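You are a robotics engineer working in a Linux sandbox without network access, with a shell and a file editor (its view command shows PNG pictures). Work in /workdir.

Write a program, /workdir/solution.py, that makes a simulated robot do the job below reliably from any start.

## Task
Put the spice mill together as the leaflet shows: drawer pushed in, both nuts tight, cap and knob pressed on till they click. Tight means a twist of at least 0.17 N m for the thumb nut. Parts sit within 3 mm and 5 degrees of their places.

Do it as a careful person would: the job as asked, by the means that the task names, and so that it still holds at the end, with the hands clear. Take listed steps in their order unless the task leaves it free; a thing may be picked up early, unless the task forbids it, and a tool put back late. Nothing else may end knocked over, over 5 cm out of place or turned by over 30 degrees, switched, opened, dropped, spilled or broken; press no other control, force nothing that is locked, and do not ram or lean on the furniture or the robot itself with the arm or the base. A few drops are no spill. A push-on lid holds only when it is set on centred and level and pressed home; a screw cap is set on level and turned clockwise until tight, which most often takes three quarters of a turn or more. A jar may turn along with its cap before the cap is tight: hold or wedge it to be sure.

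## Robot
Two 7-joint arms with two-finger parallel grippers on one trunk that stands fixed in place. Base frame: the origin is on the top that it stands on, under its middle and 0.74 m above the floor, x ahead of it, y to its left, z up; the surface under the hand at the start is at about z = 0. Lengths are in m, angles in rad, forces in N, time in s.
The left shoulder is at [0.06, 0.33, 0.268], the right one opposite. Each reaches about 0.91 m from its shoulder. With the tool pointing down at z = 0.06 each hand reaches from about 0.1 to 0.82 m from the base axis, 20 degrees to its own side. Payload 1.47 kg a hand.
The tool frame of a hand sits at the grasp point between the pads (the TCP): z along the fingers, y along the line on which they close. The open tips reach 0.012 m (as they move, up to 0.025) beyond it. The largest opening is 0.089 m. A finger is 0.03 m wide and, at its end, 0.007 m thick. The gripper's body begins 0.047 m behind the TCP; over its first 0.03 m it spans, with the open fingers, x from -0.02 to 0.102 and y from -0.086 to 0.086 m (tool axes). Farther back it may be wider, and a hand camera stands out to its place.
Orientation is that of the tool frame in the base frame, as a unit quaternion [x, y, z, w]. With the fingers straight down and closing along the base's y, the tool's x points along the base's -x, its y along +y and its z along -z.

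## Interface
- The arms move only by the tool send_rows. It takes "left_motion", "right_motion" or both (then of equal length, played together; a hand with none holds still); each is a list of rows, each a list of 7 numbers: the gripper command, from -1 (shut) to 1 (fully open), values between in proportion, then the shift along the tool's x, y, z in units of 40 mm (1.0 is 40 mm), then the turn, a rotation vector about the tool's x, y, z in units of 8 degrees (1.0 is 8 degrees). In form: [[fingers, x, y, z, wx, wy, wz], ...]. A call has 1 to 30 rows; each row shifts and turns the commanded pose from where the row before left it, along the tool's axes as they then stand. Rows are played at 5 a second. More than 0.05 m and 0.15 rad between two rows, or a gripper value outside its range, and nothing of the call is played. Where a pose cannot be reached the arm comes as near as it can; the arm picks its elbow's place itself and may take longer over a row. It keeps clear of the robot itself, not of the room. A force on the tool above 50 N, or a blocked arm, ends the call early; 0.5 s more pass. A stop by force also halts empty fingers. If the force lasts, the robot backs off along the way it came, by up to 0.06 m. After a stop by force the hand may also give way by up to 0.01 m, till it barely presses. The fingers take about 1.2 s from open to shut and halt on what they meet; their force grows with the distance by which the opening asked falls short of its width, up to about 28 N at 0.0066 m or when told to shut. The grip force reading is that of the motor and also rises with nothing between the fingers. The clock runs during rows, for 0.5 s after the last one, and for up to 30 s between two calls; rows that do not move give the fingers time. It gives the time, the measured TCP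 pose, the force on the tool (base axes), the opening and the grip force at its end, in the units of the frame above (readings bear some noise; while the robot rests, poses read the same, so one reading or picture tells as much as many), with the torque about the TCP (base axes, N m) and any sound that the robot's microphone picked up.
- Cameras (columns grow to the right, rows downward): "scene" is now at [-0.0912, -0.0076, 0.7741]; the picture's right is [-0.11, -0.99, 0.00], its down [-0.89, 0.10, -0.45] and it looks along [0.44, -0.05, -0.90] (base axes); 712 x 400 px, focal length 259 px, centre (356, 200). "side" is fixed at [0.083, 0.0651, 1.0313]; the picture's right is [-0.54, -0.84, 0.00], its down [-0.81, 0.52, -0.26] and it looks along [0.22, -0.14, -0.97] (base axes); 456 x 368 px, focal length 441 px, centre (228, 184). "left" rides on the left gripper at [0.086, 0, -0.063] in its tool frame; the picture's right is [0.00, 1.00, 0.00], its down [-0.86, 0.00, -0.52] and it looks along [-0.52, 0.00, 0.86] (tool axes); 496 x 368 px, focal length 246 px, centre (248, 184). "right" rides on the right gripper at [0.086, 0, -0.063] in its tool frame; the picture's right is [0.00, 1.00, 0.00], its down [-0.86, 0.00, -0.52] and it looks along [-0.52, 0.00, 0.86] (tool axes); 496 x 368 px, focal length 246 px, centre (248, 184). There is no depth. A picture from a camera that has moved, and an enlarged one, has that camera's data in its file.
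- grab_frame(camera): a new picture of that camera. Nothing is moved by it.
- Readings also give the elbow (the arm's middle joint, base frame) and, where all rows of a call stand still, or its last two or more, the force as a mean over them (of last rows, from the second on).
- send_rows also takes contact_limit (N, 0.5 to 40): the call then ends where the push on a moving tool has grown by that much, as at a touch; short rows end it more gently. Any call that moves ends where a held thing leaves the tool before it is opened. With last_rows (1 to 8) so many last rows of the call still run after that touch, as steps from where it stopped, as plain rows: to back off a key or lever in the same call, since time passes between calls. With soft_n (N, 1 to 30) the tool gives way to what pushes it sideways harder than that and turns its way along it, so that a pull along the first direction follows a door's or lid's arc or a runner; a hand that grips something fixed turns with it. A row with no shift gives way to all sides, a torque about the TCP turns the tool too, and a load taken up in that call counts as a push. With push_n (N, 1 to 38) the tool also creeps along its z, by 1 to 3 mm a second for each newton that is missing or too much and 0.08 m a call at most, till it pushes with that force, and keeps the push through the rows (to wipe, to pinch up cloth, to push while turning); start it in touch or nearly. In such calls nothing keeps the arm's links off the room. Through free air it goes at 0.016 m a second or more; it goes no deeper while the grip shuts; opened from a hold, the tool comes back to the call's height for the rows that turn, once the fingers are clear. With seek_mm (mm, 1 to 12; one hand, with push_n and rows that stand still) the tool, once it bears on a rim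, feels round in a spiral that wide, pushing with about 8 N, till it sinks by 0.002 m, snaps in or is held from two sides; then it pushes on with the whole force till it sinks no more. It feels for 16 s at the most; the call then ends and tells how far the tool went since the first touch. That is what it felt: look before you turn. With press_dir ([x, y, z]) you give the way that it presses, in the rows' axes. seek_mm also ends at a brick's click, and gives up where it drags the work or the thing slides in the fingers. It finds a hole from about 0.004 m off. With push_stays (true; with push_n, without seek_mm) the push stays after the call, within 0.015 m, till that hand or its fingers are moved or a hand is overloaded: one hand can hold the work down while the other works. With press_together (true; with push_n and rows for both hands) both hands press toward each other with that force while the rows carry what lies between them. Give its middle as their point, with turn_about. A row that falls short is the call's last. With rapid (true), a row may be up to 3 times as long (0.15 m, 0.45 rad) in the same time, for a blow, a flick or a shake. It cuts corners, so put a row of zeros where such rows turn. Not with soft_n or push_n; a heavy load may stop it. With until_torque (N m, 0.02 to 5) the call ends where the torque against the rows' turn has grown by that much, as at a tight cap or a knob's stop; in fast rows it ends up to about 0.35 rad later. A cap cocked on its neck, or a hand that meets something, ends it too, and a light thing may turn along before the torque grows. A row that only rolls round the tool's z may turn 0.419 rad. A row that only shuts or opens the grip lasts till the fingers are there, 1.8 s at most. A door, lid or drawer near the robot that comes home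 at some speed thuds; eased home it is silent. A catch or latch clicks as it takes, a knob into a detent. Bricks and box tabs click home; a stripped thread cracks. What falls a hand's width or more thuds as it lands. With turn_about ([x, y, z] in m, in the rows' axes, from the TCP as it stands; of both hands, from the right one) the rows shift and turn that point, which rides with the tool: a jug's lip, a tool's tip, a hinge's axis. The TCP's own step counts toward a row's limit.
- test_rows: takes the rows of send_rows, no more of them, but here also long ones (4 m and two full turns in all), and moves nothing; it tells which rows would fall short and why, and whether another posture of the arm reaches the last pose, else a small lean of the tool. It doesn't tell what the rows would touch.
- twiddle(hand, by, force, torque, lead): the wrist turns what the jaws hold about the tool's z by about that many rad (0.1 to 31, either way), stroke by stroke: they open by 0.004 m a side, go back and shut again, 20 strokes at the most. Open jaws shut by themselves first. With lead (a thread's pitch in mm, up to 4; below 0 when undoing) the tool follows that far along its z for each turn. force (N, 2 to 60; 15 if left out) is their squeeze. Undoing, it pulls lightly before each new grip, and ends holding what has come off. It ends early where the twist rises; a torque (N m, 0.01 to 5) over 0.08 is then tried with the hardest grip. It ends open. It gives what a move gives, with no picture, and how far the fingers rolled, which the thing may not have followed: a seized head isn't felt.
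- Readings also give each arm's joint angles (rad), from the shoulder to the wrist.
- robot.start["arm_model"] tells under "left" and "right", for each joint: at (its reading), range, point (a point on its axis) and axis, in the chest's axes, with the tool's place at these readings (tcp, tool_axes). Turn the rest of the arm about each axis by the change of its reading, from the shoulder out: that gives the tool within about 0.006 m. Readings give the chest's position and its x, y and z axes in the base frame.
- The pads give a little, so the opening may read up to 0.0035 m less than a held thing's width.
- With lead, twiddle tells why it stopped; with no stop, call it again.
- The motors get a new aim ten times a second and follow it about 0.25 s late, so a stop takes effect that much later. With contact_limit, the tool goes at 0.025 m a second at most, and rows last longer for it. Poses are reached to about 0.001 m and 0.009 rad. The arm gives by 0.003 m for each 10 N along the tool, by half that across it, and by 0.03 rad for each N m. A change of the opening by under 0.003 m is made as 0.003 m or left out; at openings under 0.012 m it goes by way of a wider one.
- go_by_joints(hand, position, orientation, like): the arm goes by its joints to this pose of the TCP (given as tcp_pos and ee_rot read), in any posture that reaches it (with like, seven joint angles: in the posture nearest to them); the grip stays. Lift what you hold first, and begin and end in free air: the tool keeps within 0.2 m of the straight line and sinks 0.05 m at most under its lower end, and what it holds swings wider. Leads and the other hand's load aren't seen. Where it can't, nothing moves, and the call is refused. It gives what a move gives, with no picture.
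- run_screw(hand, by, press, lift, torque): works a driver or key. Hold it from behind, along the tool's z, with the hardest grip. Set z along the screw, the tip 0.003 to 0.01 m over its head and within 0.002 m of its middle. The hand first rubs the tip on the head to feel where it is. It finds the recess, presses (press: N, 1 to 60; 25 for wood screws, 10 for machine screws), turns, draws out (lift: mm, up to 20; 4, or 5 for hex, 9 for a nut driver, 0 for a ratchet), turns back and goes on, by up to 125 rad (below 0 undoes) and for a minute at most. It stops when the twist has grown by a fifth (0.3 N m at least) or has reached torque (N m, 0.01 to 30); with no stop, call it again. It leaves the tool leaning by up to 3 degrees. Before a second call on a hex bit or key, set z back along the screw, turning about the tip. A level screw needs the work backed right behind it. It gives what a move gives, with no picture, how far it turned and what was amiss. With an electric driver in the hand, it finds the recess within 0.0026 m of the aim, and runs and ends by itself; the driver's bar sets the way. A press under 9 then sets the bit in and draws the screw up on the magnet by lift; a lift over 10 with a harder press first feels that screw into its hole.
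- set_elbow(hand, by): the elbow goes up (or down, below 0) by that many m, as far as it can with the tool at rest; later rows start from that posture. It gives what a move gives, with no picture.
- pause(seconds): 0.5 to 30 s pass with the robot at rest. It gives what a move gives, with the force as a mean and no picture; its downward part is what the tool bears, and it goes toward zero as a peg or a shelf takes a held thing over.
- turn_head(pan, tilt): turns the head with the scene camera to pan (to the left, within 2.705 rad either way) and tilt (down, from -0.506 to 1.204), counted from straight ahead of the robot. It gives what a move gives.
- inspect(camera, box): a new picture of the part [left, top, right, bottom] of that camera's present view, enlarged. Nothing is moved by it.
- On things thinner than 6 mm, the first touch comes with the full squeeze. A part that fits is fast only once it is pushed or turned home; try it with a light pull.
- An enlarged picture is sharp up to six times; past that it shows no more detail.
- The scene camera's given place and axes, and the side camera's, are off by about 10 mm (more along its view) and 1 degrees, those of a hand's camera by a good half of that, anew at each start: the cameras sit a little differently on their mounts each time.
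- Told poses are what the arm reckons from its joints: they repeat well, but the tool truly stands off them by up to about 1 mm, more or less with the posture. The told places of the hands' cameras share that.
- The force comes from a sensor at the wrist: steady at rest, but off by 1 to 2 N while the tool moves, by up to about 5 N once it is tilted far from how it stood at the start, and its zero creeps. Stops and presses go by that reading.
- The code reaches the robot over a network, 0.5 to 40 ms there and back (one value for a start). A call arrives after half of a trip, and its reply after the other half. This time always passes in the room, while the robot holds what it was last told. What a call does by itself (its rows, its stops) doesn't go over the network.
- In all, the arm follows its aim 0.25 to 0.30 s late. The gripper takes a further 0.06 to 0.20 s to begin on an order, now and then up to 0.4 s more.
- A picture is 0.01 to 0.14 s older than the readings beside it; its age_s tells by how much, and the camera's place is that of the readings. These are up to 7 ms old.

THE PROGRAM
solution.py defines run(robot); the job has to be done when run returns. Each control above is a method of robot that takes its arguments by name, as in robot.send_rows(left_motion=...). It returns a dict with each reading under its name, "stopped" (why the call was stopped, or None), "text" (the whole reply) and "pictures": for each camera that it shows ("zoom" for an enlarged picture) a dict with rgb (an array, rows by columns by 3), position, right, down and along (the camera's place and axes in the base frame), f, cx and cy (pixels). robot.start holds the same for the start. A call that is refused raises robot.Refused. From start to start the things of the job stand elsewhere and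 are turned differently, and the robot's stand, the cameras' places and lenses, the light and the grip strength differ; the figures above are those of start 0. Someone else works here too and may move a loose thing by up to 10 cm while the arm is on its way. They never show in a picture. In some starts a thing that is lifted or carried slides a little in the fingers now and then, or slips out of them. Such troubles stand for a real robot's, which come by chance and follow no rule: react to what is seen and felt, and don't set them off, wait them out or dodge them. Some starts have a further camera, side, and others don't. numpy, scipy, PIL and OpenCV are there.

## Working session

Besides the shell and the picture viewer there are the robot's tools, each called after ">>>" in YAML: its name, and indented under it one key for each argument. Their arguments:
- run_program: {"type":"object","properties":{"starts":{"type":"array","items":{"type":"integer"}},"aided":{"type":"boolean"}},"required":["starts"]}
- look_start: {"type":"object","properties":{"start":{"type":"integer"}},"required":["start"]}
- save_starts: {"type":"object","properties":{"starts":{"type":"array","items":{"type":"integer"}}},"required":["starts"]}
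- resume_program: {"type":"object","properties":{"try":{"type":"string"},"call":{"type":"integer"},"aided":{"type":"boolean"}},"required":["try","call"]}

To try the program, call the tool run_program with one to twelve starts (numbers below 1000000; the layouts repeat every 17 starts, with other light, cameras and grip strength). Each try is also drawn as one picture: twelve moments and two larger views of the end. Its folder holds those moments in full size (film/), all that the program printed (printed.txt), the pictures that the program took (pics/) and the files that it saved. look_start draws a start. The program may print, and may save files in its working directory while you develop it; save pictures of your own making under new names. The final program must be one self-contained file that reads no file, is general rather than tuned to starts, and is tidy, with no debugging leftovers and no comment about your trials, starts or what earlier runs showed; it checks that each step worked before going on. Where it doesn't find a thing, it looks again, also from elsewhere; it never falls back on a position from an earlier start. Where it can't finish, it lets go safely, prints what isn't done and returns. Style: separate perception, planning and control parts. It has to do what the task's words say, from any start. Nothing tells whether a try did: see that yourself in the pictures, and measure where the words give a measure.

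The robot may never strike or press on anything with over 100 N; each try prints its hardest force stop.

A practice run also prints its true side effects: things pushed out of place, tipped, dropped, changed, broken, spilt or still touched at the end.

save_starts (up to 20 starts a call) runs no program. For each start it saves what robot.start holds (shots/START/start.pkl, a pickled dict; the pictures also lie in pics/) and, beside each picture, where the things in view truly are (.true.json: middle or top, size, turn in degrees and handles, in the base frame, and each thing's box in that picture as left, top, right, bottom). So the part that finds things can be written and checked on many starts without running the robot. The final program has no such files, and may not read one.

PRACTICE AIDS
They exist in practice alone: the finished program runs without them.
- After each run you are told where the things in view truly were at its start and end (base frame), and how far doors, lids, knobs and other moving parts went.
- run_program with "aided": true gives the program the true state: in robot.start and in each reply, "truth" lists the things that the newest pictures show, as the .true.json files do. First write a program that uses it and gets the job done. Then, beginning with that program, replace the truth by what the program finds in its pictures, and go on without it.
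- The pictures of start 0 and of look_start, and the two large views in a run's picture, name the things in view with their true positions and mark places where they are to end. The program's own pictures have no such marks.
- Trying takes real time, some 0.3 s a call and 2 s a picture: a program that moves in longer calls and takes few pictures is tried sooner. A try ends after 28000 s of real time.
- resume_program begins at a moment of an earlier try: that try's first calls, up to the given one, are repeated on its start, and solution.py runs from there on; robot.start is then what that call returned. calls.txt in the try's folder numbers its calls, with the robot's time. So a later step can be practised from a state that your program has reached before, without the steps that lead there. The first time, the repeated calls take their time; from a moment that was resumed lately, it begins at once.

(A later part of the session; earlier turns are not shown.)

>>> run_program:
  starts: [51,52,53,54,55,56,58,59,60,61,62,66]
  aided: true

```text
start 51: the program ran to its end; ended at 2302 s after 1701 calls; force stops 0; side effects: none; picture: runs/053_start51/film.png
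truly, at the start (base frame, m): spice mill case middle [0.38, -0.03, 0.058], turned -90.0 degrees; mill drawer middle [0.207, -0.291, 0.033], turned 63.0 degrees; cone spindle middle [0.426, 0.122, 0.067], turned 7.0 degrees; burr ring middle [0.381, 0.277, 0.025], turned 158.0 degrees; mill hopper middle [0.225, 0.194, 0.038], turned -156.0 degrees; setting wheel middle [0.468, -0.154, 0.016], turned 110.0 degrees; mill crank middle [0.411, -0.314, 0.025], turned 159.0 degrees; thumb nut middle [0.287, -0.059, 0.023], turned -139.0 degrees; thumb nut middle [0.256, -0.156, 0.023], turned -143.0 degrees; spindle cap middle [0.165, 0.042, 0.01], turned 95.0 degrees; crank knob middle [0.204, -0.101, 0.032], turned -69.0 degrees; spice mill leaflet middle [0.609, -0.01, 0.133], turned -88.0 degrees; spice mill board middle [0.33, -0.03, 0.011], turned -90.0 degrees
truly, at the end (base frame, m): spice mill case middle [0.38, -0.03, 0.058], turned -90.0 degrees; mill drawer middle [0.357, -0.03, 0.043], turned -90.0 degrees; cone spindle middle [0.38, -0.03, 0.118], turned -1.0 degrees; burr ring middle [0.38, -0.03, 0.087], turned 45.0 degrees; mill hopper middle [0.38, -0.03, 0.116], turned 90.0 degrees; setting wheel middle [0.38, -0.03, 0.146], turned -164.0 degrees; mill crank middle [0.38, -0.071, 0.161], turned -91.0 degrees; thumb nut middle [0.38, -0.104, 0.107], turned 61.0 degrees; thumb nut middle [0.38, 0.044, 0.107], turned 52.0 degrees; spindle cap middle [0.38, -0.031, 0.171], turned 173.0 degrees; crank knob middle [0.38, -0.114, 0.173], turned -65.0 degrees
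Trying to put the drawer in: the mill is no longer where it was.
Trying to put the drawer in: the mill is no longer where it was.
Trying to put the drawer in: the drawer slipped out of the fingers.
Trying to put the cap on: the cap does not go into its place.
Trying to put the cap on: the cap does not go into its place.
Trying to put the cap on: the cap does not go into its place.
The spice mill is put together.

start 52: the program ran to its end; ended at 1465 s after 867 calls; force stops 0; side effects: none; picture: runs/053_start52/film.png
truly, at the start (base frame, m): spice mill case middle [0.38, 0.02, 0.058], turned -90.0 degrees; mill drawer middle [0.2, -0.274, 0.033], turned -174.0 degrees; cone spindle middle [0.543, 0.226, 0.011], turned 95.0 degrees; burr ring middle [0.419, 0.324, 0.025], turned 87.0 degrees; mill hopper middle [0.272, 0.297, 0.038], turned 96.0 degrees; setting wheel middle [0.426, 0.162, 0.016], turned -143.0 degrees; mill crank middle [0.35, -0.31, 0.025], turned 88.0 degrees; thumb nut middle [0.282, -0.047, 0.023], turned 100.0 degrees; thumb nut middle [0.222, -0.05, 0.023], turned 146.0 degrees; spindle cap middle [0.446, -0.261, 0.02], turned 95.0 degrees; crank knob middle [0.194, 0.172, 0.032], turned 61.0 degrees; spice mill leaflet middle [0.607, 0.007, 0.133], turned -90.0 degrees; spice mill board middle [0.33, 0.02, 0.011], turned -90.0 degrees
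truly, at the end (base frame, m): spice mill case middle [0.379, 0.019, 0.058], turned -90.0 degrees; mill drawer middle [0.356, 0.019, 0.043], turned -90.0 degrees; cone spindle middle [0.38, 0.019, 0.118], turned -91.0 degrees; burr ring middle [0.379, 0.018, 0.087], turned -38.0 degrees; mill hopper middle [0.379, 0.019, 0.116], turned 90.0 degrees; setting wheel middle [0.38, 0.019, 0.146], turned 121.0 degrees; mill crank middle [0.379, -0.022, 0.161], turned -91.0 degrees; thumb nut middle [0.38, 0.093, 0.107], turned 26.0 degrees; thumb nut middle [0.379, -0.055, 0.107], turned -155.0 degrees; spindle cap middle [0.38, 0.018, 0.171], turned 149.0 degrees; crank knob middle [0.378, -0.065, 0.173], turned 27.0 degrees
Trying to put the spindle in: the spindle slipped out of the fingers.
Trying to put the spindle in: the spindle slipped out of the fingers.
The spice mill is put together.

start 53: the program ran to its end; ended at 245 s after 333 calls; force stops 0; side effects: none; picture: runs/053_start53/film.png
truly, at the start (base frame, m): spice mill case middle [0.333, -0.042, 0.058], turned -91.0 degrees; mill drawer middle [0.192, -0.396, 0.029], turned -19.0 degrees; cone spindle middle [0.384, 0.093, 0.067], turned -148.0 degrees; burr ring middle [0.336, 0.251, 0.025], turned -26.0 degrees; mill hopper middle [0.169, 0.194, 0.038], turned -178.0 degrees; setting wheel middle [0.4, -0.216, 0.016], turned 148.0 degrees; mill crank middle [0.311, -0.292, 0.025], turned 75.0 degrees; thumb nut middle [0.212, -0.088, 0.023], turned 93.0 degrees; thumb nut middle [0.134, 0.019, 0.012], turned 176.0 degrees; spindle cap middle [0.289, 0.13, 0.02], turned -155.0 degrees; crank knob middle [0.019, -0.094, 0.013], turned -92.0 degrees; spice mill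 leaflet middle [0.549, -0.074, 0.133], turned -91.0 degrees; spice mill board middle [0.283, -0.041, 0.011], turned -91.0 degrees
truly, at the end (base frame, m): spice mill case middle [0.333, -0.042, 0.058], turned -91.0 degrees; mill drawer middle [0.192, -0.396, 0.029], turned -19.0 degrees; cone spindle middle [0.384, 0.093, 0.067], turned -148.0 degrees; burr ring middle [0.336, 0.251, 0.025], turned -26.0 degrees; mill hopper middle [0.169, 0.194, 0.038], turned -178.0 degrees; setting wheel middle [0.4, -0.216, 0.016], turned 148.0 degrees; mill crank middle [0.311, -0.292, 0.025], turned 75.0 degrees; thumb nut middle [0.212, -0.088, 0.023], turned 93.0 degrees; thumb nut middle [0.134, 0.019, 0.012], turned 176.0 degrees; spindle cap middle [0.289, 0.13, 0.02], turned -155.0 degrees; crank knob middle [0.019, -0.094, 0.013], turned -92.0 degrees
Trying to look the table over: there is no free way for the arm.
Trying to look the table over: there is no free way for the arm.
Trying to look the table over: there is no free way for the arm.
Trying to look the table over: there is no free way for the arm.
Trying to look the table over: there is no free way for the arm.
Trying to look the table over: there is no free way for the arm.
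Not done: look the table over; turn the case to face the robot; put the drawer in; push the drawer home; put the spindle in; put the burr ring in; put the hopper on; start the first nut; tighten the first nut; start the second nut; tighten the second nut; put the setting wheel on; put the crank on; put the cap on; press the cap till it clicks; put the knob on; press the knob till it clicks

start 54: the program ran to its end; ended at 1516 s after 960 calls; force stops 0; side effects: none; picture: runs/053_start54/film.png
truly, at the start (base frame, m): spice mill case middle [0.38, 0.02, 0.058], turned -90.0 degrees; mill drawer middle [0.223, -0.315, 0.033], turned -117.0 degrees; cone spindle middle [0.461, 0.231, 0.067], turned -165.0 degrees; burr ring middle [0.387, 0.372, 0.024], turned 17.0 degrees; mill hopper middle [0.193, 0.147, 0.038], turned -180.0 degrees; setting wheel middle [0.46, 0.158, 0.016], turned 151.0 degrees; mill crank middle [0.429, -0.258, 0.025], turned -77.0 degrees; thumb nut middle [0.359, -0.17, 0.023], turned 3.0 degrees; thumb nut middle [0.283, 0.046, 0.023], turned 28.0 degrees; spindle cap middle [0.249, -0.019, 0.02], turned -7.0 degrees; crank knob middle [0.082, 0.244, 0.013], turned 93.0 degrees; spice mill leaflet middle [0.61, 0.02, 0.133], turned -91.0 degrees; spice mill board middle [0.33, 0.02, 0.011], turned -90.0 degrees
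truly, at the end (base frame, m): spice mill case middle [0.38, 0.02, 0.058], turned -90.0 degrees; mill drawer middle [0.357, 0.019, 0.043], turned -90.0 degrees; cone spindle middle [0.38, 0.019, 0.118], turned -180.0 degrees; burr ring middle [0.38, 0.02, 0.087], turned -3.0 degrees; mill hopper middle [0.38, 0.019, 0.116], turned 90.0 degrees; setting wheel middle [0.38, 0.019, 0.146], turned 19.0 degrees; mill crank middle [0.38, -0.022, 0.161], turned -90.0 degrees; thumb nut middle [0.38, 0.094, 0.107], turned 93.0 degrees; thumb nut middle [0.38, -0.054, 0.107], turned -116.0 degrees; spindle cap middle [0.38, 0.018, 0.171], turned 127.0 degrees; crank knob middle [0.381, -0.065, 0.172], turned -99.0 degrees
Trying to put the drawer in: the fingers did not shut on the part.
The spice mill is put together.

start 55: the program ran to its end; ended at 1327 s after 799 calls; force stops 0; side effects: none; picture: runs/053_start55/film.png
truly, at the start (base frame, m): spice mill case middle [0.377, 0.014, 0.058], turned -89.0 degrees; mill drawer middle [0.264, -0.337, 0.03], turned 26.0 degrees; cone spindle middle [0.457, 0.104, 0.019], turned 57.0 degrees; burr ring middle [0.366, 0.256, 0.025], turned -160.0 degrees; mill hopper middle [0.259, 0.232, 0.038], turned -89.0 degrees; setting wheel middle [0.419, -0.136, 0.016], turned -89.0 degrees; mill crank middle [0.43, -0.235, 0.025], turned -148.0 degrees; thumb nut middle [0.257, -0.06, 0.023], turned 158.0 degrees; thumb nut middle [0.205, 0.024, 0.023], turned 66.0 degrees; spindle cap middle [0.179, -0.148, 0.01], turned 99.0 degrees; crank knob middle [0.215, -0.214, 0.032], turned 123.0 degrees; spice mill leaflet middle [0.614, 0.075, 0.133], turned -90.0 degrees; spice mill board middle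 [0.327, 0.013, 0.011], turned -89.0 degrees
truly, at the end (base frame, m): spice mill case middle [0.376, 0.014, 0.058], turned -89.0 degrees; mill drawer middle [0.354, 0.014, 0.043], turned -89.0 degrees; cone spindle middle [0.376, 0.014, 0.118], turned -89.0 degrees; burr ring middle [0.376, 0.014, 0.087], turned 93.0 degrees; mill hopper middle [0.376, 0.014, 0.116], turned -89.0 degrees; setting wheel middle [0.376, 0.014, 0.146], turned -4.0 degrees; mill crank middle [0.377, -0.027, 0.162], turned -89.0 degrees; thumb nut middle [0.376, 0.088, 0.107], turned 115.0 degrees; thumb nut middle [0.377, -0.06, 0.107], turned 126.0 degrees; spindle cap middle [0.376, 0.014, 0.17], turned 145.0 degrees; crank knob middle [0.377, -0.069, 0.174], turned 152.0 degrees
The spice mill is put together.

start 56: the program ran to its end; ended at 1353 s after 838 calls; force stops 0; side effects: none; picture: runs/053_start56/film.png
truly, at the start (base frame, m): spice mill case middle [0.409, 0.046, 0.058], turned -107.0 degrees; mill drawer middle [0.242, -0.299, 0.032], turned -129.0 degrees; cone spindle middle [0.437, 0.283, 0.039], turned -78.0 degrees; burr ring middle [0.451, 0.32, 0.025], turned -53.0 degrees; mill hopper middle [0.224, 0.112, 0.038], turned -171.0 degrees; setting wheel middle [0.432, -0.129, 0.016], turned 95.0 degrees; mill crank middle [0.367, -0.275, 0.025], turned -84.0 degrees; thumb nut middle [0.348, 0.18, 0.023], turned -86.0 degrees; thumb nut middle [0.21, 0.014, 0.023], turned 109.0 degrees; spindle cap middle [0.459, -0.225, 0.02], turned -137.0 degrees; crank knob middle [0.271, 0.024, 0.032], turned -50.0 degrees; spice mill leaflet middle [0.61, 0.002, 0.133], turned -90.0 degrees; spice mill board middle [0.33, 0.04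, 0.011], turned -91.0 degrees
truly, at the end (base frame, m): spice mill case middle [0.409, 0.046, 0.058], turned -107.0 degrees; mill drawer middle [0.387, 0.052, 0.043], turned -107.0 degrees; cone spindle middle [0.409, 0.046, 0.118], turned -107.0 degrees; burr ring middle [0.409, 0.047, 0.087], turned -24.0 degrees; mill hopper middle [0.41, 0.046, 0.116], turned 73.0 degrees; setting wheel middle [0.41, 0.046, 0.146], turned 64.0 degrees; mill crank middle [0.398, 0.007, 0.162], turned -107.0 degrees; thumb nut middle [0.43, 0.117, 0.107], turned -88.0 degrees; thumb nut middle [0.387, -0.025, 0.107], turned -93.0 degrees; spindle cap middle [0.41, 0.045, 0.17], turned -159.0 degrees; crank knob middle [0.385, -0.034, 0.174], turned -50.0 degrees
Trying to start the second nut: the fingers did not shut on the part.
The spice mill is put together.

start 58: the program ran to its end; ended at 3478 s after 2501 calls; force stops 0; side effects: none; picture: runs/053_start58/film.png
truly, at the start (base frame, m): spice mill case middle [0.373, 0.048, 0.058], turned 14.0 degrees; mill drawer middle [0.221, -0.287, 0.033], turned 41.0 degrees; cone spindle middle [0.465, 0.216, 0.067], turned 142.0 degrees; burr ring middle [0.36, 0.285, 0.025], turned 149.0 degrees; mill hopper middle [0.265, 0.24, 0.038], turned -90.0 degrees; setting wheel middle [0.469, -0.133, 0.016], turned -142.0 degrees; mill crank middle [0.387, -0.219, 0.025], turned 142.0 degrees; thumb nut middle [0.338, -0.119, 0.023], turned -94.0 degrees; thumb nut middle [0.136, -0.037, 0.011], turned 40.0 degrees; spindle cap middle [0.332, -0.072, 0.02], turned 127.0 degrees; crank knob middle [0.078, 0.173, 0.013], turned -73.0 degrees; spice mill leaflet middle [0.616, 0.036, 0.133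], turned -89.0 degrees; spice mill board middle [0.33, 0.02, 0.011], turned -90.0 degrees
truly, at the end (base frame, m): spice mill case middle [0.373, 0.048, 0.058], turned 14.0 degrees; mill drawer middle [0.379, 0.026, 0.043], turned 14.0 degrees; cone spindle middle [0.374, 0.048, 0.118], turned 103.0 degrees; burr ring middle [0.373, 0.048, 0.087], turned 167.0 degrees; mill hopper middle [0.374, 0.048, 0.116], turned -166.0 degrees; setting wheel middle [0.374, 0.048, 0.146], turned -33.0 degrees; mill crank middle [0.414, 0.058, 0.161], turned 13.0 degrees; thumb nut middle [0.301, 0.03, 0.107], turned 54.0 degrees; thumb nut middle [0.445, 0.066, 0.107], turned 31.0 degrees; spindle cap middle [0.375, 0.048, 0.171], turned -123.0 degrees; crank knob middle [0.456, 0.068, 0.173], turned 179.0 degrees
Trying to put the burr ring in: the fingers did not shut on the part.
Trying to start the second nut: the thumb nut slipped out of the fingers.
Trying to start the second nut: there is no free way for the arm.
Trying to put the setting wheel on: the setting wheel slipped out of the fingers.
Trying to put the knob on: the knob is not seen at its place.
Trying to put the knob on: the knob was not found.
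Trying to put the knob on: the knob was not found.
Trying to put the knob on: the knob was not found.
Trying to put the knob on: the knob was not found.
Trying to put the knob on: the knob was not found.
Not done: put the knob on; press the knob till it clicks

start 59: the program ran to its end; ended at 1321 s after 812 calls; force stops 0; side effects: none; picture: runs/053_start59/film.png
truly, at the start (base frame, m): spice mill case middle [0.38, 0.012, 0.058], turned -91.0 degrees; mill drawer middle [0.252, -0.288, 0.033], turned -25.0 degrees; cone spindle middle [0.461, 0.212, 0.067], turned -94.0 degrees; burr ring middle [0.388, 0.322, 0.025], turned 70.0 degrees; mill hopper middle [0.294, 0.35, 0.037], turned 92.0 degrees; setting wheel middle [0.426, -0.193, 0.016], turned 150.0 degrees; mill crank middle [0.43, -0.3, 0.025], turned -49.0 degrees; thumb nut middle [0.263, -0.038, 0.023], turned 122.0 degrees; thumb nut middle [0.292, 0.01, 0.023], turned 71.0 degrees; spindle cap middle [0.199, 0.14, 0.02], turned -80.0 degrees; crank knob middle [0.59, 0.3, 0.014], turned -90.0 degrees; spice mill board middle [0.33, 0.013, 0.011], turned -91.0 degrees; spice mill leaflet middle [0.597, 0.023, 0.133], turned -89.0 degrees
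truly, at the end (base frame, m): spice mill case middle [0.38, 0.013, 0.058], turned -91.0 degrees; mill drawer middle [0.358, 0.013, 0.043], turned -91.0 degrees; cone spindle middle [0.38, 0.012, 0.118], turned -92.0 degrees; burr ring middle [0.38, 0.012, 0.087], turned -50.0 degrees; mill hopper middle [0.38, 0.012, 0.116], turned 89.0 degrees; setting wheel middle [0.38, 0.012, 0.146], turned 164.0 degrees; mill crank middle [0.379, -0.029, 0.161], turned -92.0 degrees; thumb nut middle [0.379, -0.061, 0.107], turned -70.0 degrees; thumb nut middle [0.382, 0.087, 0.107], turned 95.0 degrees; spindle cap middle [0.38, 0.011, 0.171], turned -89.0 degrees; crank knob middle [0.378, -0.072, 0.173], turned -37.0 degrees
The spice mill is put together.

start 60: the program ran to its end; ended at 1354 s after 853 calls; force stops 0; side effects: none; picture: runs/053_start60/film.png
truly, at the start (base frame, m): spice mill case middle [0.381, 0.012, 0.058], turned 102.0 degrees; mill drawer middle [0.235, -0.274, 0.033], turned 134.0 degrees; cone spindle middle [0.451, 0.254, 0.02], turned -32.0 degrees; burr ring middle [0.426, 0.327, 0.025], turned 173.0 degrees; mill hopper middle [0.246, 0.264, 0.038], turned -99.0 degrees; setting wheel middle [0.436, -0.192, 0.016], turned 166.0 degrees; mill crank middle [0.369, -0.217, 0.025], turned -89.0 degrees; thumb nut middle [0.261, -0.072, 0.023], turned 147.0 degrees; thumb nut middle [0.191, 0.136, 0.023], turned 178.0 degrees; spindle cap middle [0.333, -0.137, 0.02], turned 151.0 degrees; crank knob middle [0.247, 0.036, 0.032], turned 23.0 degrees; spice mill leaflet middle [0.59, 0.051, 0.133], turned -90.0 degrees; spice mill board middle [0.328, 0.022, 0.011], turned -89.0 degrees
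truly, at the end (base frame, m): spice mill case middle [0.381, 0.013, 0.058], turned -92.0 degrees; mill drawer middle [0.358, 0.014, 0.043], turned -92.0 degrees; cone spindle middle [0.38, 0.013, 0.118], turned -92.0 degrees; burr ring middle [0.381, 0.012, 0.087], turned 43.0 degrees; mill hopper middle [0.381, 0.014, 0.116], turned -92.0 degrees; setting wheel middle [0.381, 0.013, 0.146], turned -175.0 degrees; mill crank middle [0.379, -0.028, 0.162], turned -92.0 degrees; thumb nut middle [0.378, -0.061, 0.107], turned 113.0 degrees; thumb nut middle [0.383, 0.087, 0.107], turned -145.0 degrees; spindle cap middle [0.38, 0.013, 0.17], turned -153.0 degrees; crank knob middle [0.378, -0.07, 0.174], turned 15.0 degrees
Trying to put the burr ring in: the burr ring slipped out of the fingers.
The spice mill is put together.

start 61: the program ran to its end; ended at 1289 s after 802 calls; force stops 0; side effects: none; picture: runs/053_start61/film.png
truly, at the start (base frame, m): spice mill case middle [0.365, 0.064, 0.058], turned 88.0 degrees; mill drawer middle [0.186, -0.2, 0.033], turned 26.0 degrees; cone spindle middle [0.465, 0.3, 0.067], turned -33.0 degrees; burr ring middle [0.378, 0.426, 0.025], turned -129.0 degrees; mill hopper middle [0.271, 0.325, 0.038], turned -94.0 degrees; setting wheel middle [0.473, 0.17, 0.012], turned -91.0 degrees; mill crank middle [0.34, -0.14, 0.025], turned -94.0 degrees; thumb nut middle [0.296, -0.059, 0.023], turned -65.0 degrees; thumb nut middle [0.162, -0.044, 0.012], turned -128.0 degrees; spindle cap middle [0.243, -0.048, 0.02], turned 54.0 degrees; crank knob middle [0.223, 0.059, 0.032], turned -31.0 degrees; spice mill leaflet middle [0.608, 0.082, 0.133], turned -92.0 degrees; spice mill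 board middle [0.321, 0.102, 0.011], turned -94.0 degrees
truly, at the end (base frame, m): spice mill case middle [0.366, 0.065, 0.058], turned -89.0 degrees; mill drawer middle [0.344, 0.065, 0.043], turned -89.0 degrees; cone spindle middle [0.366, 0.065, 0.118], turned 1.0 degrees; burr ring middle [0.366, 0.066, 0.087], turned 100.0 degrees; mill hopper middle [0.366, 0.065, 0.116], turned -89.0 degrees; setting wheel middle [0.366, 0.065, 0.146], turned 94.0 degrees; mill crank middle [0.366, 0.024, 0.161], turned -89.0 degrees; thumb nut middle [0.365, 0.139, 0.107], turned 133.0 degrees; thumb nut middle [0.367, -0.009, 0.107], turned -84.0 degrees; spindle cap middle [0.366, 0.064, 0.171], turned 9.0 degrees; crank knob middle [0.366, -0.019, 0.173], turned -61.0 degrees
The spice mill is put together.

start 62: the program ran to its end; ended at 1606 s after 969 calls; force stops 0; side effects: none; picture: runs/053_start62/film.png
truly, at the start (base frame, m): spice mill case middle [0.395, 0.071, 0.058], turned -89.0 degrees; mill drawer middle [0.251, -0.287, 0.03], turned -122.0 degrees; cone spindle middle [0.42, 0.195, 0.067], turned 79.0 degrees; burr ring middle [0.443, 0.301, 0.025], turned -96.0 degrees; mill hopper middle [0.368, 0.415, 0.035], turned -176.0 degrees; setting wheel middle [0.401, -0.07, 0.016], turned -88.0 degrees; mill crank middle [0.435, -0.245, 0.025], turned -81.0 degrees; thumb nut middle [0.159, 0.08, 0.011], turned -94.0 degrees; thumb nut middle [0.248, -0.083, 0.023], turned -89.0 degrees; spindle cap middle [0.303, 0.127, 0.02], turned 88.0 degrees; crank knob middle [0.253, 0.063, 0.032], turned -34.0 degrees; spice mill board middle [0.345, 0.07, 0.011], turned -89.0 degrees; spice mill leaflet middle [0.605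, 0.07, 0.133], turned -90.0 degrees
truly, at the end (base frame, m): spice mill case middle [0.395, 0.071, 0.058], turned -89.0 degrees; mill drawer middle [0.372, 0.07, 0.043], turned -89.0 degrees; cone spindle middle [0.395, 0.071, 0.118], turned 92.0 degrees; burr ring middle [0.395, 0.071, 0.087], turned 136.0 degrees; mill hopper middle [0.396, 0.071, 0.116], turned 91.0 degrees; setting wheel middle [0.396, 0.071, 0.146], turned 5.0 degrees; mill crank middle [0.397, 0.03, 0.161], turned -88.0 degrees; thumb nut middle [0.393, 0.145, 0.107], turned 90.0 degrees; thumb nut middle [0.397, -0.003, 0.107], turned -138.0 degrees; spindle cap middle [0.395, 0.07, 0.171], turned -166.0 degrees; crank knob middle [0.399, -0.013, 0.173], turned -53.0 degrees
Trying to start the second nut: the thumb nut slipped out of the fingers.
The spice mill is put together.

start 66: the program ran to its end; ended at 1371 s after 974 calls; force stops 0; side effects: none; picture: runs/053_start66/film.png
truly, at the start (base frame, m): spice mill case middle [0.313, -0.076, 0.058], turned -11.0 degrees; mill drawer middle [0.21, -0.34, 0.033], turned -90.0 degrees; cone spindle middle [0.347, 0.132, 0.067], turned -48.0 degrees; burr ring middle [0.364, 0.261, 0.02], turned 67.0 degrees; mill hopper middle [0.199, 0.091, 0.038], turned -25.0 degrees; setting wheel middle [0.408, -0.197, 0.016], turned -117.0 degrees; mill crank middle [0.344, -0.364, 0.025], turned 47.0 degrees; thumb nut middle [0.223, -0.209, 0.023], turned -11.0 degrees; thumb nut middle [0.175, -0.127, 0.023], turned 147.0 degrees; spindle cap middle [0.228, -0.429, 0.01], turned -179.0 degrees; crank knob middle [0.153, -0.237, 0.032], turned 89.0 degrees; spice mill leaflet middle [0.554, -0.117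, 0.133], turned -89.0 degrees; spice mill board middle [0.28, -0.08, 0.011], turned -90.0 degrees
truly, at the end (base frame, m): spice mill case middle [0.312, -0.076, 0.058], turned -11.0 degrees; mill drawer middle [0.308, -0.098, 0.043], turned -11.0 degrees; cone spindle middle [0.313, -0.077, 0.118], turned -100.0 degrees; burr ring middle [0.313, -0.076, 0.087], turned 119.0 degrees; mill hopper middle [0.312, -0.076, 0.116], turned -11.0 degrees; setting wheel middle [0.313, -0.076, 0.146], turned -30.0 degrees; mill crank middle [0.353, -0.084, 0.161], turned -10.0 degrees; thumb nut middle [0.385, -0.09, 0.107], turned 91.0 degrees; thumb nut middle [0.24, -0.063, 0.107], turned -63.0 degrees; spindle cap middle [0.228, -0.429, 0.01], turned -179.0 degrees; crank knob middle [0.153, -0.237, 0.032], turned 89.0 degrees
Trying to put the crank on: the crank is not seen at its place.
Trying to put the crank on: there is no room for the hand.
Trying to put the crank on: there is no room for the hand.
Trying to put the crank on: there is no room for the hand.
Trying to put the crank on: there is no room for the hand.
Trying to put the crank on: there is no room for the hand.
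Not done: put the crank on; put the cap on; press the cap till it clicks; put the knob on; press the knob till it clicks
```

```bash
cd /workdir; dev/L 053_start53 "" 260 | head -30; grep -c BUG runs/053*/log.txt
```

```text
[0 0] STEP look the table over cpu 0
[33 27] NOROUTE right [-0.02, -0.51, 0.3, 2.09, 0.11, 1.4, 0.25] -> [-0.08, 0.34, 0.0, 1.9, 0.07, 0.47, -0.14] r t25 az0 o0 [696.2 -376.7 182.2]
[36 33] NOROUTE right [-0.22, -0.72, -0.28, 2.18, -0.18, 1.66, -0.44] -> [-0.08, 0.34, 0.0, 1.9, 0.07, 0.47, -0.14] r t25 az0 o0 [696.2 -376.7 182.2]
[36 33] PRINT Trying to look the table over: there is no free way for the arm.
[78 58] NOROUTE right [0.34, -0.63, -0.24, 2.23, 0.12, 1.48, -1.44] -> [0.23, 0.33, -0.0, 1.91, -0.21, 0.48, 0.39] r t25 az0 o0 [678.5 -195.7 182.1]
[81 66] NOROUTE right [-0.28, -0.71, -0.24, 2.19, -0.16, 1.65, -0.47] -> [0.23, 0.33, -0.0, 1.91, -0.21, 0.48, 0.39] r t25 az0 o0 [678.5 -195.7 182.1]
[81 66] PRINT Trying to look the table over: there is no free way for the arm.
[140 99] NOROUTE right [0.21, -0.42, 0.45, 2.01, 0.18, 1.6, 0.09] -> [0.07, 0.4, -0.0, 1.82, -0.06, 0.49, 0.11] r t25 az0 o0 [714. -291.1 182.1]
[144 111] NOROUTE right [-0.4, -0.69, -0.17, 2.19, -0.11, 1.64, -0.54] -> [0.07, 0.4, -0.0, 1.82, -0.06, 0.49, 0.11] r t25 az0 o0 [714. -291.1 182.1]
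[144 111] PRINT Trying to look the table over: there is no free way for the arm.
[204 146] NOROUTE right [0.12, -0.44, 0.52, 2.0, 0.22, 1.61, 0.06] -> [-0.12, 0.25, 0.0, 2.03, 0.12, 0.43, -0.21] r t25 az0 o0 [662. -395.6 182.2]
[207 156] NOROUTE right [-0.29, -0.71, -0.23, 2.18, -0.15, 1.65, -0.48] -> [-0.12, 0.25, 0.0, 2.03, 0.12, 0.43, -0.21] r t25 az0 o0 [662. -395.6 182.2]
[207 156] PRINT Trying to look the table over: there is no free way for the arm.
[265 190] NOROUTE right [0.2, -0.42, 0.45, 2.01, 0.19, 1.6, 0.08] -> [0.36, 0.41, -0.0, 1.78, -0.29, 0.55, 0.58] r t25 az0 o0 [679. -115.6 182.2]
[269 200] NOROUTE right [-0.41, -0.7, -0.17, 2.19, -0.11, 1.64, -0.55] -> [0.36, 0.41, -0.0, 1.78, -0.29, 0.55, 0.58] r t25 az0 o0 [679. -115.6 182.2]
[269 200] PRINT Trying to look the table over: there is no free way for the arm.
[329 235] NOROUTE right [0.36, -0.39, 0.34, 2.01, 0.14, 1.6, 0.14] -> [0.04, 0.24, -0.0, 2.05, -0.04, 0.42, 0.08] r t25 az0 o0 [661.7 -305.3 182.2]
[333 245] NOROUTE right [-0.2, -0.72, -0.29, 2.18, -0.19, 1.66, -0.44] -> [0.04, 0.24, -0.0, 2.05, -0.04, 0.42, 0.08] r t25 az0 o0 [661.7 -305.3 182.2]
[333 245] PRINT Trying to look the table over: there is no free way for the arm.
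[333 245] PRINT Not done: look the table over; turn the case to face the robot; put the drawer in; push the drawer home; put the spindle in; put the burr ring in; put the hopper on; start the first nut; tighten the first nut; start the second nut; tighten the 
[333 245] END cpu 38
runs/053_start51/log.txt:0
runs/053_start52/log.txt:0
runs/053_start53/log.txt:0
runs/053_start54/log.txt:0
runs/053_start55/log.txt:0
runs/053_start56/log.txt:0
runs/053_start58/log.txt:0
runs/053_start59/log.txt:0
runs/053_start60/log.txt:0
runs/053_start61/log.txt:0
runs/053_start62/log.txt:0
runs/053_start66/log.txt:0
```

```bash
cd /workdir && dev/L 053_start66 "put the crank on" 200 | head -50
```

```text
[734 1139] STEP put the crank on cpu 191
[734 1139] gripping r t0 az79 o16 [313.3 -77. 178.3]
[740 1148] mill 0.68 moved [0.5 -1. -0.] E[0.1 -1.6 -0.5] dyaw 0.2
[742 1153] feel (4, 0.0035) free off [0.9 0.2 0.5] dF [0.1 0.1 -0.1]
[743 1155] shut 6.8 -101.0
[744 1156] roll 0.00 Mz 0.000 F [-5.2 0.5 1.] z 178.4 q7 -0.63
[758 1173] examine crank 0.68 at [345. -364.2 27.9] E[1. -0.2 2.9] tilt 2.1/0 dyaw 0.5 merit 50 4.0s
[758 1173] plan mount w22 take(r t2 az47 o38 [317.4 -393.7 43.5]) leave(r t0 az-11 o34 [313.8 -78. 179.]) c2.1 7.3s
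[764 1191] confirm crank 0.71 at [344.6 -363.8 28.2] E[0.6 0.2 3.2] tilt 1.5/0 dyaw -0.1 len 343 moved [-0.4 0.4 0.3]
[767 1198] shut 22.1
[775 1206] load crank 0.74 at [352.7 -84.4 228.9] E[-0.3 -0.4 -0.1] tilt 1.2/2 dyaw -0.6 moved [-0.6 -0.3 3.6] [0.4 -1.1 0.]
[777 1208] mill 0.67 moved [0.3 1.2 -0.1] E[0.4 -0.4 -0.5] dyaw 0.2
[779 1213] feel (3.0,) touch off [0.1 -0.1 17.9] dF [-0.7 0. 0.2]
[782 1216] feel (3.0,) touch off [0.3 0.1 13.5] dF [0.5 -0.4 0.2]
[785 1219] feel (3.0,) touch off [0.3 -0.1 12.7] dF [0.2 -0.1 0.]
[788 1222] feel (3.0,) touch off [-0.4 -0.3 13.2] dF [-0.1 0.1 0.2]
[791 1225] feel (3.0,) touch off [0.2 -0.2 3.6] dF [-0.2 -0.2 1.5]
[804 1241] mill 0.57 moved [-0.1 0.7 -0.] E[0.2 0.3 -0.5] dyaw 0.1 1.4s
[804 1241] inspect crank 0.71 case-frame [1.2 -0.5 141.1] E[0.2 0. 2.4] tilt 3.6/4 dyaw -0.7
[804 1241] inspect spindle 0.71 case-frame [0.3 -0.1 51.] E[-0.4 0.8 -0.5] tilt 0.4/1 yaw -100.0
[815 1255] mill 0.50 moved [0.5 0.3 0.2] E[0.7 0.7 -0.5] dyaw 0.3 1.4s
[815 1255] inspect crank 0.75 case-frame [0.7 -1. 140.3] E[0.3 0.4 1.6] tilt 3.5/4 dyaw -0.4
[815 1255] inspect spindle 0.75 case-frame [0.3 -0.1 51.] E[0.4 1.5 -0.5] tilt 0.5/1 yaw -100.0
[815 1255] PRINT Trying to put the crank on: the crank is not seen at its place.
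[848 1281] gripping None
[848 1281] PRINT Trying to put the crank on: there is no room for the hand.
[878 1302] gripping None
[878 1302] PRINT Trying to put the crank on: there is no room for the hand.
[910 1324] gripping None
[910 1324] PRINT Trying to put the crank on: there is no room for the hand.
[939 1344] gripping None
[939 1344] PRINT Trying to put the crank on: there is no room for the hand.
[969 1363] gripping None
[969 1363] PRINT Trying to put the crank on: there is no room for the hand.
[974 1371] PRINT Not done: put the crank on; put the cap on; press the cap till it clicks; put the knob on; press the knob till it clicks
[974 1371] END cpu 224
```

```bash
cd /workdir && dev/L 053_start58 "put the knob on" 200 | head -42
```

```text
[943 1502] STEP put the knob on cpu 485
[959 1524] examine knob 0.83 at [78.4 172.3 13.5] E[0.4 -0.7 0.5] tilt 78.7/79 merit 31 2.6s
[959 1524] plan mount w30 take(r t64 az-174 o46 [105.8 175. 29.9]) leave(r t15 az44 o42 [461.6 74.4 205.4]) c3.7 12.6s
[972 1560] confirm knob 0.84 at [78.2 173.2 13.7] E[0.2 0.2 0.7] tilt 79.1/79 len 167 moved [-0.2 0.9 0.1]
[975 1566] shut 29.2
[982 1576] load knob 0.80 at [453.9 66.6 244.5] E[0.9 0.6 0.5] tilt 0.7/1 moved [-0.7 0.2 -1.3] [-0. -0.4 -0.1]
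[984 1578] mill 0.81 moved [-0.1 -0.1 -0.2] E[-0.2 -0.5 -0.4] dyaw -0.1
[986 1584] feel (2,) touch off [0.7 0.2 11.6] dF [1.2 0.2 0.8]
[989 1588] feel (2,) touch off [0.1 1. 12.7] dF [0.2 -0.3 0.6]
[991 1590] feel (2,) free off [-1.3 -0.9 -0.8] dF [-0.6 0.1 0.1]
[992 1591] feel (2,) touch off [0.5 -0.6 12.3] dF [-0.1 -0.1 0.8]
[994 1592] feel (2,) free off [-1. 0.3 -0.] dF [0.1 -0.1 0.1]
[995 1593] feel (2,) touch off [-1.1 0.2 13.3] dF [0.3 0.1 0.3]
[998 1596] feel (2,) touch off [0.5 -0.2 13.4] dF [1.3 0.2 1.1]
[1000 1598] feel (2,) free off [-0.7 0.6 -0.6] dF [0. 0. 0.]
[1001 1599] feel (2,) touch off [-0.2 -0.1 13.] dF [1.2 0. 1.2]
[1004 1602] feel (2,) touch off [0.2 0.6 11.2] dF [-0.1 -0.2 -0.2]
[1007 1605] feel (2,) touch off [0.5 -0.9 11.7] dF [2.1 0.5 0.8]
[1009 1607] feel (2,) touch off [-1. 0.5 -0.4] dF [-1.4 -0.4 -0.1]
[1010 1608] feel (2,) touch off [-0.3 0.9 11.9] dF [-0.5 -0.2 -0.2]
[1013 1610] feel (2,) touch off [0.4 -0. 12.4] dF [0.7 0.2 1.2]
[1015 1612] feel (2,) free off [-1.3 -0.3 -0.1] dF [-0.8 -0.2 -0.1]
[1016 1613] feel (2,) touch off [-0.4 -0. 12.6] dF [1.4 0.5 1.7]
[1018 1615] feel (2,) free off [0.1 -1.1 -0.2] dF [1.2 0.2 0.1]
[1019 1616] feel (2,) touch off [0.3 0.1 12.6] dF [-0.8 -0.3 1.2]
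[1021 1618] feel (2,) free off [-0.6 -0.8 -0.1] dF [0. 0. 0.]
[1022 1619] feel (2,) touch off [-0.5 -0.4 13.1] dF [0.5 0.1 1.]
[1025 1622] feel (2,) touch off [-0.1 0.1 2.2] dF [0.2 0.1 -0.2]
[1038 1637] mill 0.69 moved [0.5 0. 0.2] E[0.3 -0.5 -0.4] dyaw 0.0 1.7s
[1038 1637] inspect knob 0.28 case-frame [82.7 -0.8 149.9] E[-2.4 -1.1 9.] tilt 1.0/3
[1038 1637] inspect crank 0.28 case-frame [1.7 -0.2 138.8] E[0.5 -0.8 0.4] tilt 3.3/3 dyaw 0.5
[1048 1652] mill 0.80 moved [0. 0.3 -0.] E[0.3 -0.3 -0.4] dyaw 0.0 1.7s
[1048 1652] inspect knob 0.51 case-frame [82.9 -1. 146.9] E[-2.1 -1.1 6.] tilt 0.7/3
[1048 1652] inspect crank 0.51 case-frame [1.7 -0.1 139.] E[0.6 -0.6 0.1] tilt 3.8/3 dyaw 0.4
[1048 1652] PRINT Trying to put the knob on: the knob is not seen at its place.
[1137 1762] examine knob 0.17 at [-88.4 296.5 21.9] E[-544.4 228.5 -151.1] tilt 126.8/3 merit -3 4.9s
[1224 1883] examine knob 0.31 at [255.1 -631.4 18.6] E[-200.9 -699.4 -154.4] tilt 58.0/3 merit 8 5.3s
[1349 1992] PRINT Trying to put the knob on: the knob was not found.
[1508 2189] examine knob 0.26 at [263.9 -638.1 21.3] E[-192.1 -706.1 -151.7] tilt 127.2/3 merit 8 4.7s
[1585 2306] examine knob 0.17 at [-88.2 244.2 22.9] E[-544.2 176.2 -150.1] tilt 22.3/3 merit -0 6.0s
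[1662 2421] examine knob 0.23 at [-92. 239.6 23.6] E[-548. 171.6 -149.4] tilt 39.5/3 merit 3 6.0s
[1662 2421] PRINT Trying to put the knob on: the knob was not found.
```

```bash
cd /workdir; ls -l --time-style=full-iso runs/053_*/log.txt runs/05[012]*/log.txt | awk '{print $7,$9}'; ls runs/053_start53/pics | head -12
```

```text
13:07:50.341274737 runs/050_start3/log.txt
13:16:56.836061537 runs/051_start3/log.txt
13:44:28.631372367 runs/052_start3/log.txt
15:03:30.646280166 runs/053_start51/log.txt
14:35:58.313407591 runs/053_start52/log.txt
13:56:58.729512659 runs/053_start53/log.txt
14:34:52.085998594 runs/053_start54/log.txt
14:30:28.389422407 runs/053_start55/log.txt
14:31:12.146474341 runs/053_start56/log.txt
16:07:33.173330028 runs/053_start58/log.txt
14:30:04.437423483 runs/053_start59/log.txt
14:32:56.077415775 runs/053_start60/log.txt
14:29:35.225424795 runs/053_start61/log.txt
14:39:02.005399341 runs/053_start62/log.txt
14:31:13.638789406 runs/053_start66/log.txt
000_left.json
000_left.png
000_right.json
000_right.png
000_scene.json
000_scene.png
000_side.json
000_side.png
011_zoom.json
011_zoom.png
012_zoom.json
012_zoom.png
```

```bash
cd /workdir && dev/L 053_start51 "put the drawer in" 170 | head -42; dev/L 053_start51 "put the cap on" 170 | grep -v "feel" | head -40
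```

```text
[81 98] STEP put the drawer in cpu 66
[91 138] examine drawer 0.65 at [207.3 -291.3 32.9] E[0.3 -0.3 -0.1] dyaw -0.8 merit 36 3.4s
[91 138] plan mount w80 take(l t15 az-28 o89 [217.5 -296.7 57.7]) leave(l t15 az180 o89 [301.7 -30.2 68.9]) c2.5 5.1s
[104 166] examine thumb nut 0.81 at [286.5 -60.4 22.9] E[-0.5 -1.4 -0.1] merit 25 1.6s
[104 166] plan shift w23 take(l t0 az-177 o39 [286.5 -60.4 45.6]) leave(l t0 az0 o39 [415. 360. 33.7]) c0.9 6.5s
[111 181] confirm thumb nut 0.65 at [286.5 -59.6 22.9] E[-0.5 -0.6 -0.1] len 137 moved [0. 0.8 0.]
[114 188] shut 24.1
[134 217] confirm drawer 0.56 at [207.8 -290.9 32.9] E[0.8 0.1 -0.1] dyaw -0.6 len 913 moved [0.5 0.4 -0.]
[135 220] feel (4, 0.005) free off [0.9 -0.2 -0.4] dF [0. -0.1 0.1]
[137 224] shut 80.0
[146 239] load drawer 0.75 at [251.1 -30.6 81.2] E[0.1 0.4 -0.8] tilt 2.4/3 dyaw -0.0 moved [0. -0. 3.1] [-0.1 2.2 0.]
[148 240] mill 0.34 moved [-4.2 1.5 0.3] E[-4.1 1.3 -0.4] dyaw 0.2
[148 240] PRINT Trying to put the drawer in: the mill is no longer where it was.
[155 259] feel (3, 0.003) free off [0.5 -0.2 2.1] dF [0.7 -1. 2.7]
[199 299] examine drawer 0.63 at [205.4 -291.5 32.9] E[0.4 -0.5 -0.1] dyaw -0.4 merit 36 3.1s
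[199 299] plan mount w80 take(l t15 az-28 o89 [215.5 -296.9 57.7]) leave(l t15 az180 o89 [301.7 -30.4 68.8]) c2.5 3.9s
[208 318] confirm drawer 0.56 at [205.8 -291. 32.9] E[0.8 0. -0.1] dyaw -0.2 len 919 moved [0.4 0.5 -0.]
[211 324] shut 80.0
[220 339] load drawer 0.73 at [249.6 -30.4 81.3] E[-0.4 0.6 -0.7] tilt 2.3/3 dyaw 0.0 moved [0.9 -0.2 2.9] [0.1 2.1 -0.]
[222 340] mill 0.36 moved [-4.1 2. -0.1] E[-4.1 1.5 -0.5] dyaw -0.2
[222 340] PRINT Trying to put the drawer in: the mill is no longer where it was.
[229 357] feel (3, 0.003) touch off [0.3 -0.3 2.] dF [0. 0.3 -0.2]
[272 393] examine drawer 0.57 at [205.5 -292.3 32.9] E[0.5 -0.3 -0.1] dyaw -0.5 merit 36 3.6s
[272 393] plan mount w80 take(l t15 az-29 o89 [215.6 -297.8 57.7]) leave(l t15 az180 o89 [301.6 -30.4 68.8]) c2.5 3.8s
[280 412] confirm drawer 0.57 at [205.7 -291.7 32.9] E[0.7 0.3 -0.1] dyaw -0.1 len 912 moved [0.2 0.6 -0.]
[283 418] shut 80.0
[287 423] HEARD thud
[287 423] STOP stopped in row 5 (left hand): the held thing left the tool; the commanded pose is now the measured one
[287 423] PRINT Trying to put the drawer in: the drawer slipped out of the fingers.
[329 465] examine drawer 0.64 at [290.9 -245.1 34.] E[-0.1 -0.1 1.] tilt 1.0/0 dyaw 0.3 merit 34 3.3s
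[329 465] plan mount w80 take(l t1 az151 o89 [303.8 -252.2 41.3]) leave(l t0 az-0 o89 [298.3 -30.4 51.1]) c1.8 1.4s
[329 465] shut 0.0 7.0
[335 474] confirm drawer 0.73 at [291.2 -244.7 33.2] E[0.2 0.3 0.2] tilt 1.2/0 dyaw -0.2 len 988 moved [0.4 0.4 -0.7]
[338 481] shut 80.0
[346 493] load drawer 0.79 at [251. -30.2 79.3] E[-0. 0.8 -0.7] tilt 0.7/1 dyaw -0.3 moved [0. 0.3 4.6] [-0.1 -0.8 0.1]
[351 505] feel (4,) free off [0.7 -0. 1.1] dF [-0.2 -0.1 -0.2]
[354 509] STEP push the drawer home cpu 124
[364 524] mill 0.60 moved [0.1 0.7 0.1] E[0.1 0.3 -0.5] dyaw 0.1
[364 524] inspect drawer 0.83 case-frame [0.6 -98.6 5.3] E[-0.5 0.4 0.2] tilt 7.2/6 dyaw -0.2
[371 536] shut 19.7
[374 542] feel (4, 0.0015) touch off [-3.5 0.4 -0.3] dF [-0.5 0.1 0.]
[388 561] mill 0.68 moved [-0.4 0. -0.1] E[-0.2 0.3 -0.5] dyaw 0.0
[907 1378] STEP put the cap on cpu 220
[917 1393] uneven 0.409 frontal 0.58
[917 1393] uneven 0.032 frontal -0.61
[917 1393] examine cap 0.69 at [164.7 40.5 10.7] E[-0.3 -1.5 0.7] tilt 90.0/90 merit 25 4.6s
[917 1393] plan mount w20 take(r t0 az6 o36 [155.8 39.5 30.7]) leave(r t90 az-13 o32 [359.1 -32.5 178.5]) c5.5 11.5s
[923 1417] confirm cap 0.91 at [164.8 40.9 10.3] E[-0.2 -1.1 0.3] tilt 89.8/90 len 99 moved [0.1 0.4 -0.3]
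[926 1424] shut 20.0
[932 1434] DRIFT [0.25, -0.16, 1.11, 2.7, -1.69, 1.35, -0.48] wanted [1.38, -0.07, -0.0, 2.7, -1.74, 1.48, -0.5] r t90 az-13 o32 [359.1 -32.5 178.5]
[934 1435] load cap 0.75 at [385.4 -33.3 231.9] E[5.4 -0.3 4.9] tilt 1.2/1 moved [-4.5 -0.6 5.9] [1. 1.2 -0.3] 1.9s
[985 1483] DRIFT [0.28, -0.14, 1.09, 2.7, -1.69, 1.36, -0.48] wanted [1.38, -0.07, -0.0, 2.7, -1.74, 1.48, -0.5] r t90 az-13 o32 [359.1 -32.5 178.5]
[987 1484] load cap 0.79 at [384.9 -33.7 232.] E[4.9 -0.7 5.] tilt 1.4/1 moved [-0.2 -0.2 -0.1] [0.1 0.4 0.1]
[1038 1531] DRIFT [0.3, -0.14, 1.06, 2.7, -1.7, 1.36, -0.48] wanted [1.38, -0.07, -0.0, 2.7, -1.74, 1.48, -0.5] r t90 az-13 o32 [359.1 -32.5 178.5]
[1040 1532] load cap 0.83 at [385. -33.7 231.5] E[5. -0.7 4.5] tilt 1.8/1 moved [0. -0. -0.1] [0. 0.2 -0.]
[1086 1575] PRINT Trying to put the cap on: the cap does not go into its place.
[1139 1630] uneven 0.417 frontal -0.57
[1139 1630] uneven 0.023 frontal 0.56
[1139 1630] examine cap 0.71 at [165. 39.2 10.3] E[0. -1.8 0.3] tilt 90.0/90 merit 26 3.7s
[1139 1630] plan mount w20 take(r t0 az7 o36 [156.1 38.1 30.2]) leave(r t90 az-13 o32 [359.1 -32.5 178.5]) c5.5 10.0s
[1142 1649] DRIFT [0.36, -0.16, 0.96, 2.53, 0.2, 0.72, 1.04] wanted [1.32, -0.09, 0.0, 2.54, -0.0, 0.7, 1.19] r t0 az7 o36 [156.1 38.1 30.2]
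[1144 1650] confirm cap 0.92 at [164.9 39.7 9.9] E[-0.1 -1.3 -0.1] tilt 89.8/90 len 98 moved [-0.1 0.6 -0.3]
[1147 1657] shut 19.7
[1154 1668] DRIFT [0.14, -0.21, 1.22, 2.7, -1.67, 1.29, -0.48] wanted [1.38, -0.07, -0.0, 2.7, -1.74, 1.48, -0.5] r t90 az-13 o32 [359.1 -32.5 178.5]
[1156 1669] load cap 0.86 at [383.3 -33.7 230.8] E[4.3 -1.7 3.8] tilt 2.8/1 moved [-2.4 -1.2 4.3] [1.4 2. -1.9] 2.9s
[1207 1718] DRIFT [0.13, -0.21, 1.23, 2.7, -1.67, 1.29, -0.48] wanted [1.38, -0.07, -0.0, 2.7, -1.74, 1.48, -0.5] r t90 az-13 o32 [359.1 -32.5 178.5]
[1209 1719] load cap 0.87 at [383.5 -34.3 230.9] E[4.5 -1.3 3.9] tilt 2.2/1 moved [0.1 0. -0.1] [0. -0.1 0.4]
[1260 1767] DRIFT [0.14, -0.22, 1.22, 2.7, -1.67, 1.28, -0.48] wanted [1.38, -0.07, -0.0, 2.7, -1.74, 1.48, -0.5] r t90 az-13 o32 [359.1 -32.5 178.5]
[1262 1768] load cap 0.90 at [382.9 -34.1 230.6] E[3.9 -1.1 3.6] tilt 2.3/1 moved [0.2 -0.1 -0.] [0.1 -0.1 0.3]
[1308 1811] PRINT Trying to put the cap on: the cap does not go into its place.
[1359 1864] DRIFT [0.53, -0.08, 0.92, 2.46, -0.2, 0.79, -1.16] wanted [1.45, -0.05, 0.0, 2.46, -0.28, 0.8, -1.1] r t12 az158 o0 [141. 48.1 110.2]
[1361 1865] uneven 0.398 frontal -0.59
[1361 1865] uneven 0.030 frontal 0.54
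[1361 1865] examine cap 0.69 at [164.9 41.5 10.7] E[-0.1 -1.5 0.7] tilt 90.3/90 merit 25 4.3s
[1361 1865] plan mount w20 take(r t0 az9 o36 [155.9 40.2 30.6]) leave(r t90 az-13 o32 [359.1 -32.5 178.5]) c5.5 11.0s
[1364 1886] DRIFT [0.26, -0.18, 1.06, 2.53, 0.24, 0.71, 0.99] wanted [1.32, -0.09, 0.0, 2.53, -0.01, 0.7, 1.17] r t0 az9 o36 [155.9 40.2 30.6]
[1366 1887] confirm cap 0.91 at [164.9 42.3 10.4] E[-0.1 -0.7 0.4] tilt 89.9/90 len 99 moved [-0. 0.7 -0.3]
[1369 1894] shut 20.0
[1378 1906] load cap 0.83 at [384.6 -33. 231.4] E[4.6 -1. 4.4] tilt 2.7/1 moved [-3.4 -0.8 5.4] [1.2 2.5 -0.9] 1.9s
[1431 1955] load cap 0.84 at [384.1 -33.9 230.7] E[4.1 -0.9 4.7] tilt 2.5/1 moved [-0.1 -0.3 -0.1] [0.1 -0.1 -0.1]
[1484 2004] load cap 0.70 at [383.8 -33.9 232.] E[5.8 -0.9 5.] tilt 2.9/1 moved [-0.5 0.2 -0.1] [-0.1 0. 0.]
[1530 2047] PRINT Trying to put the cap on: the cap does not go into its place.
```

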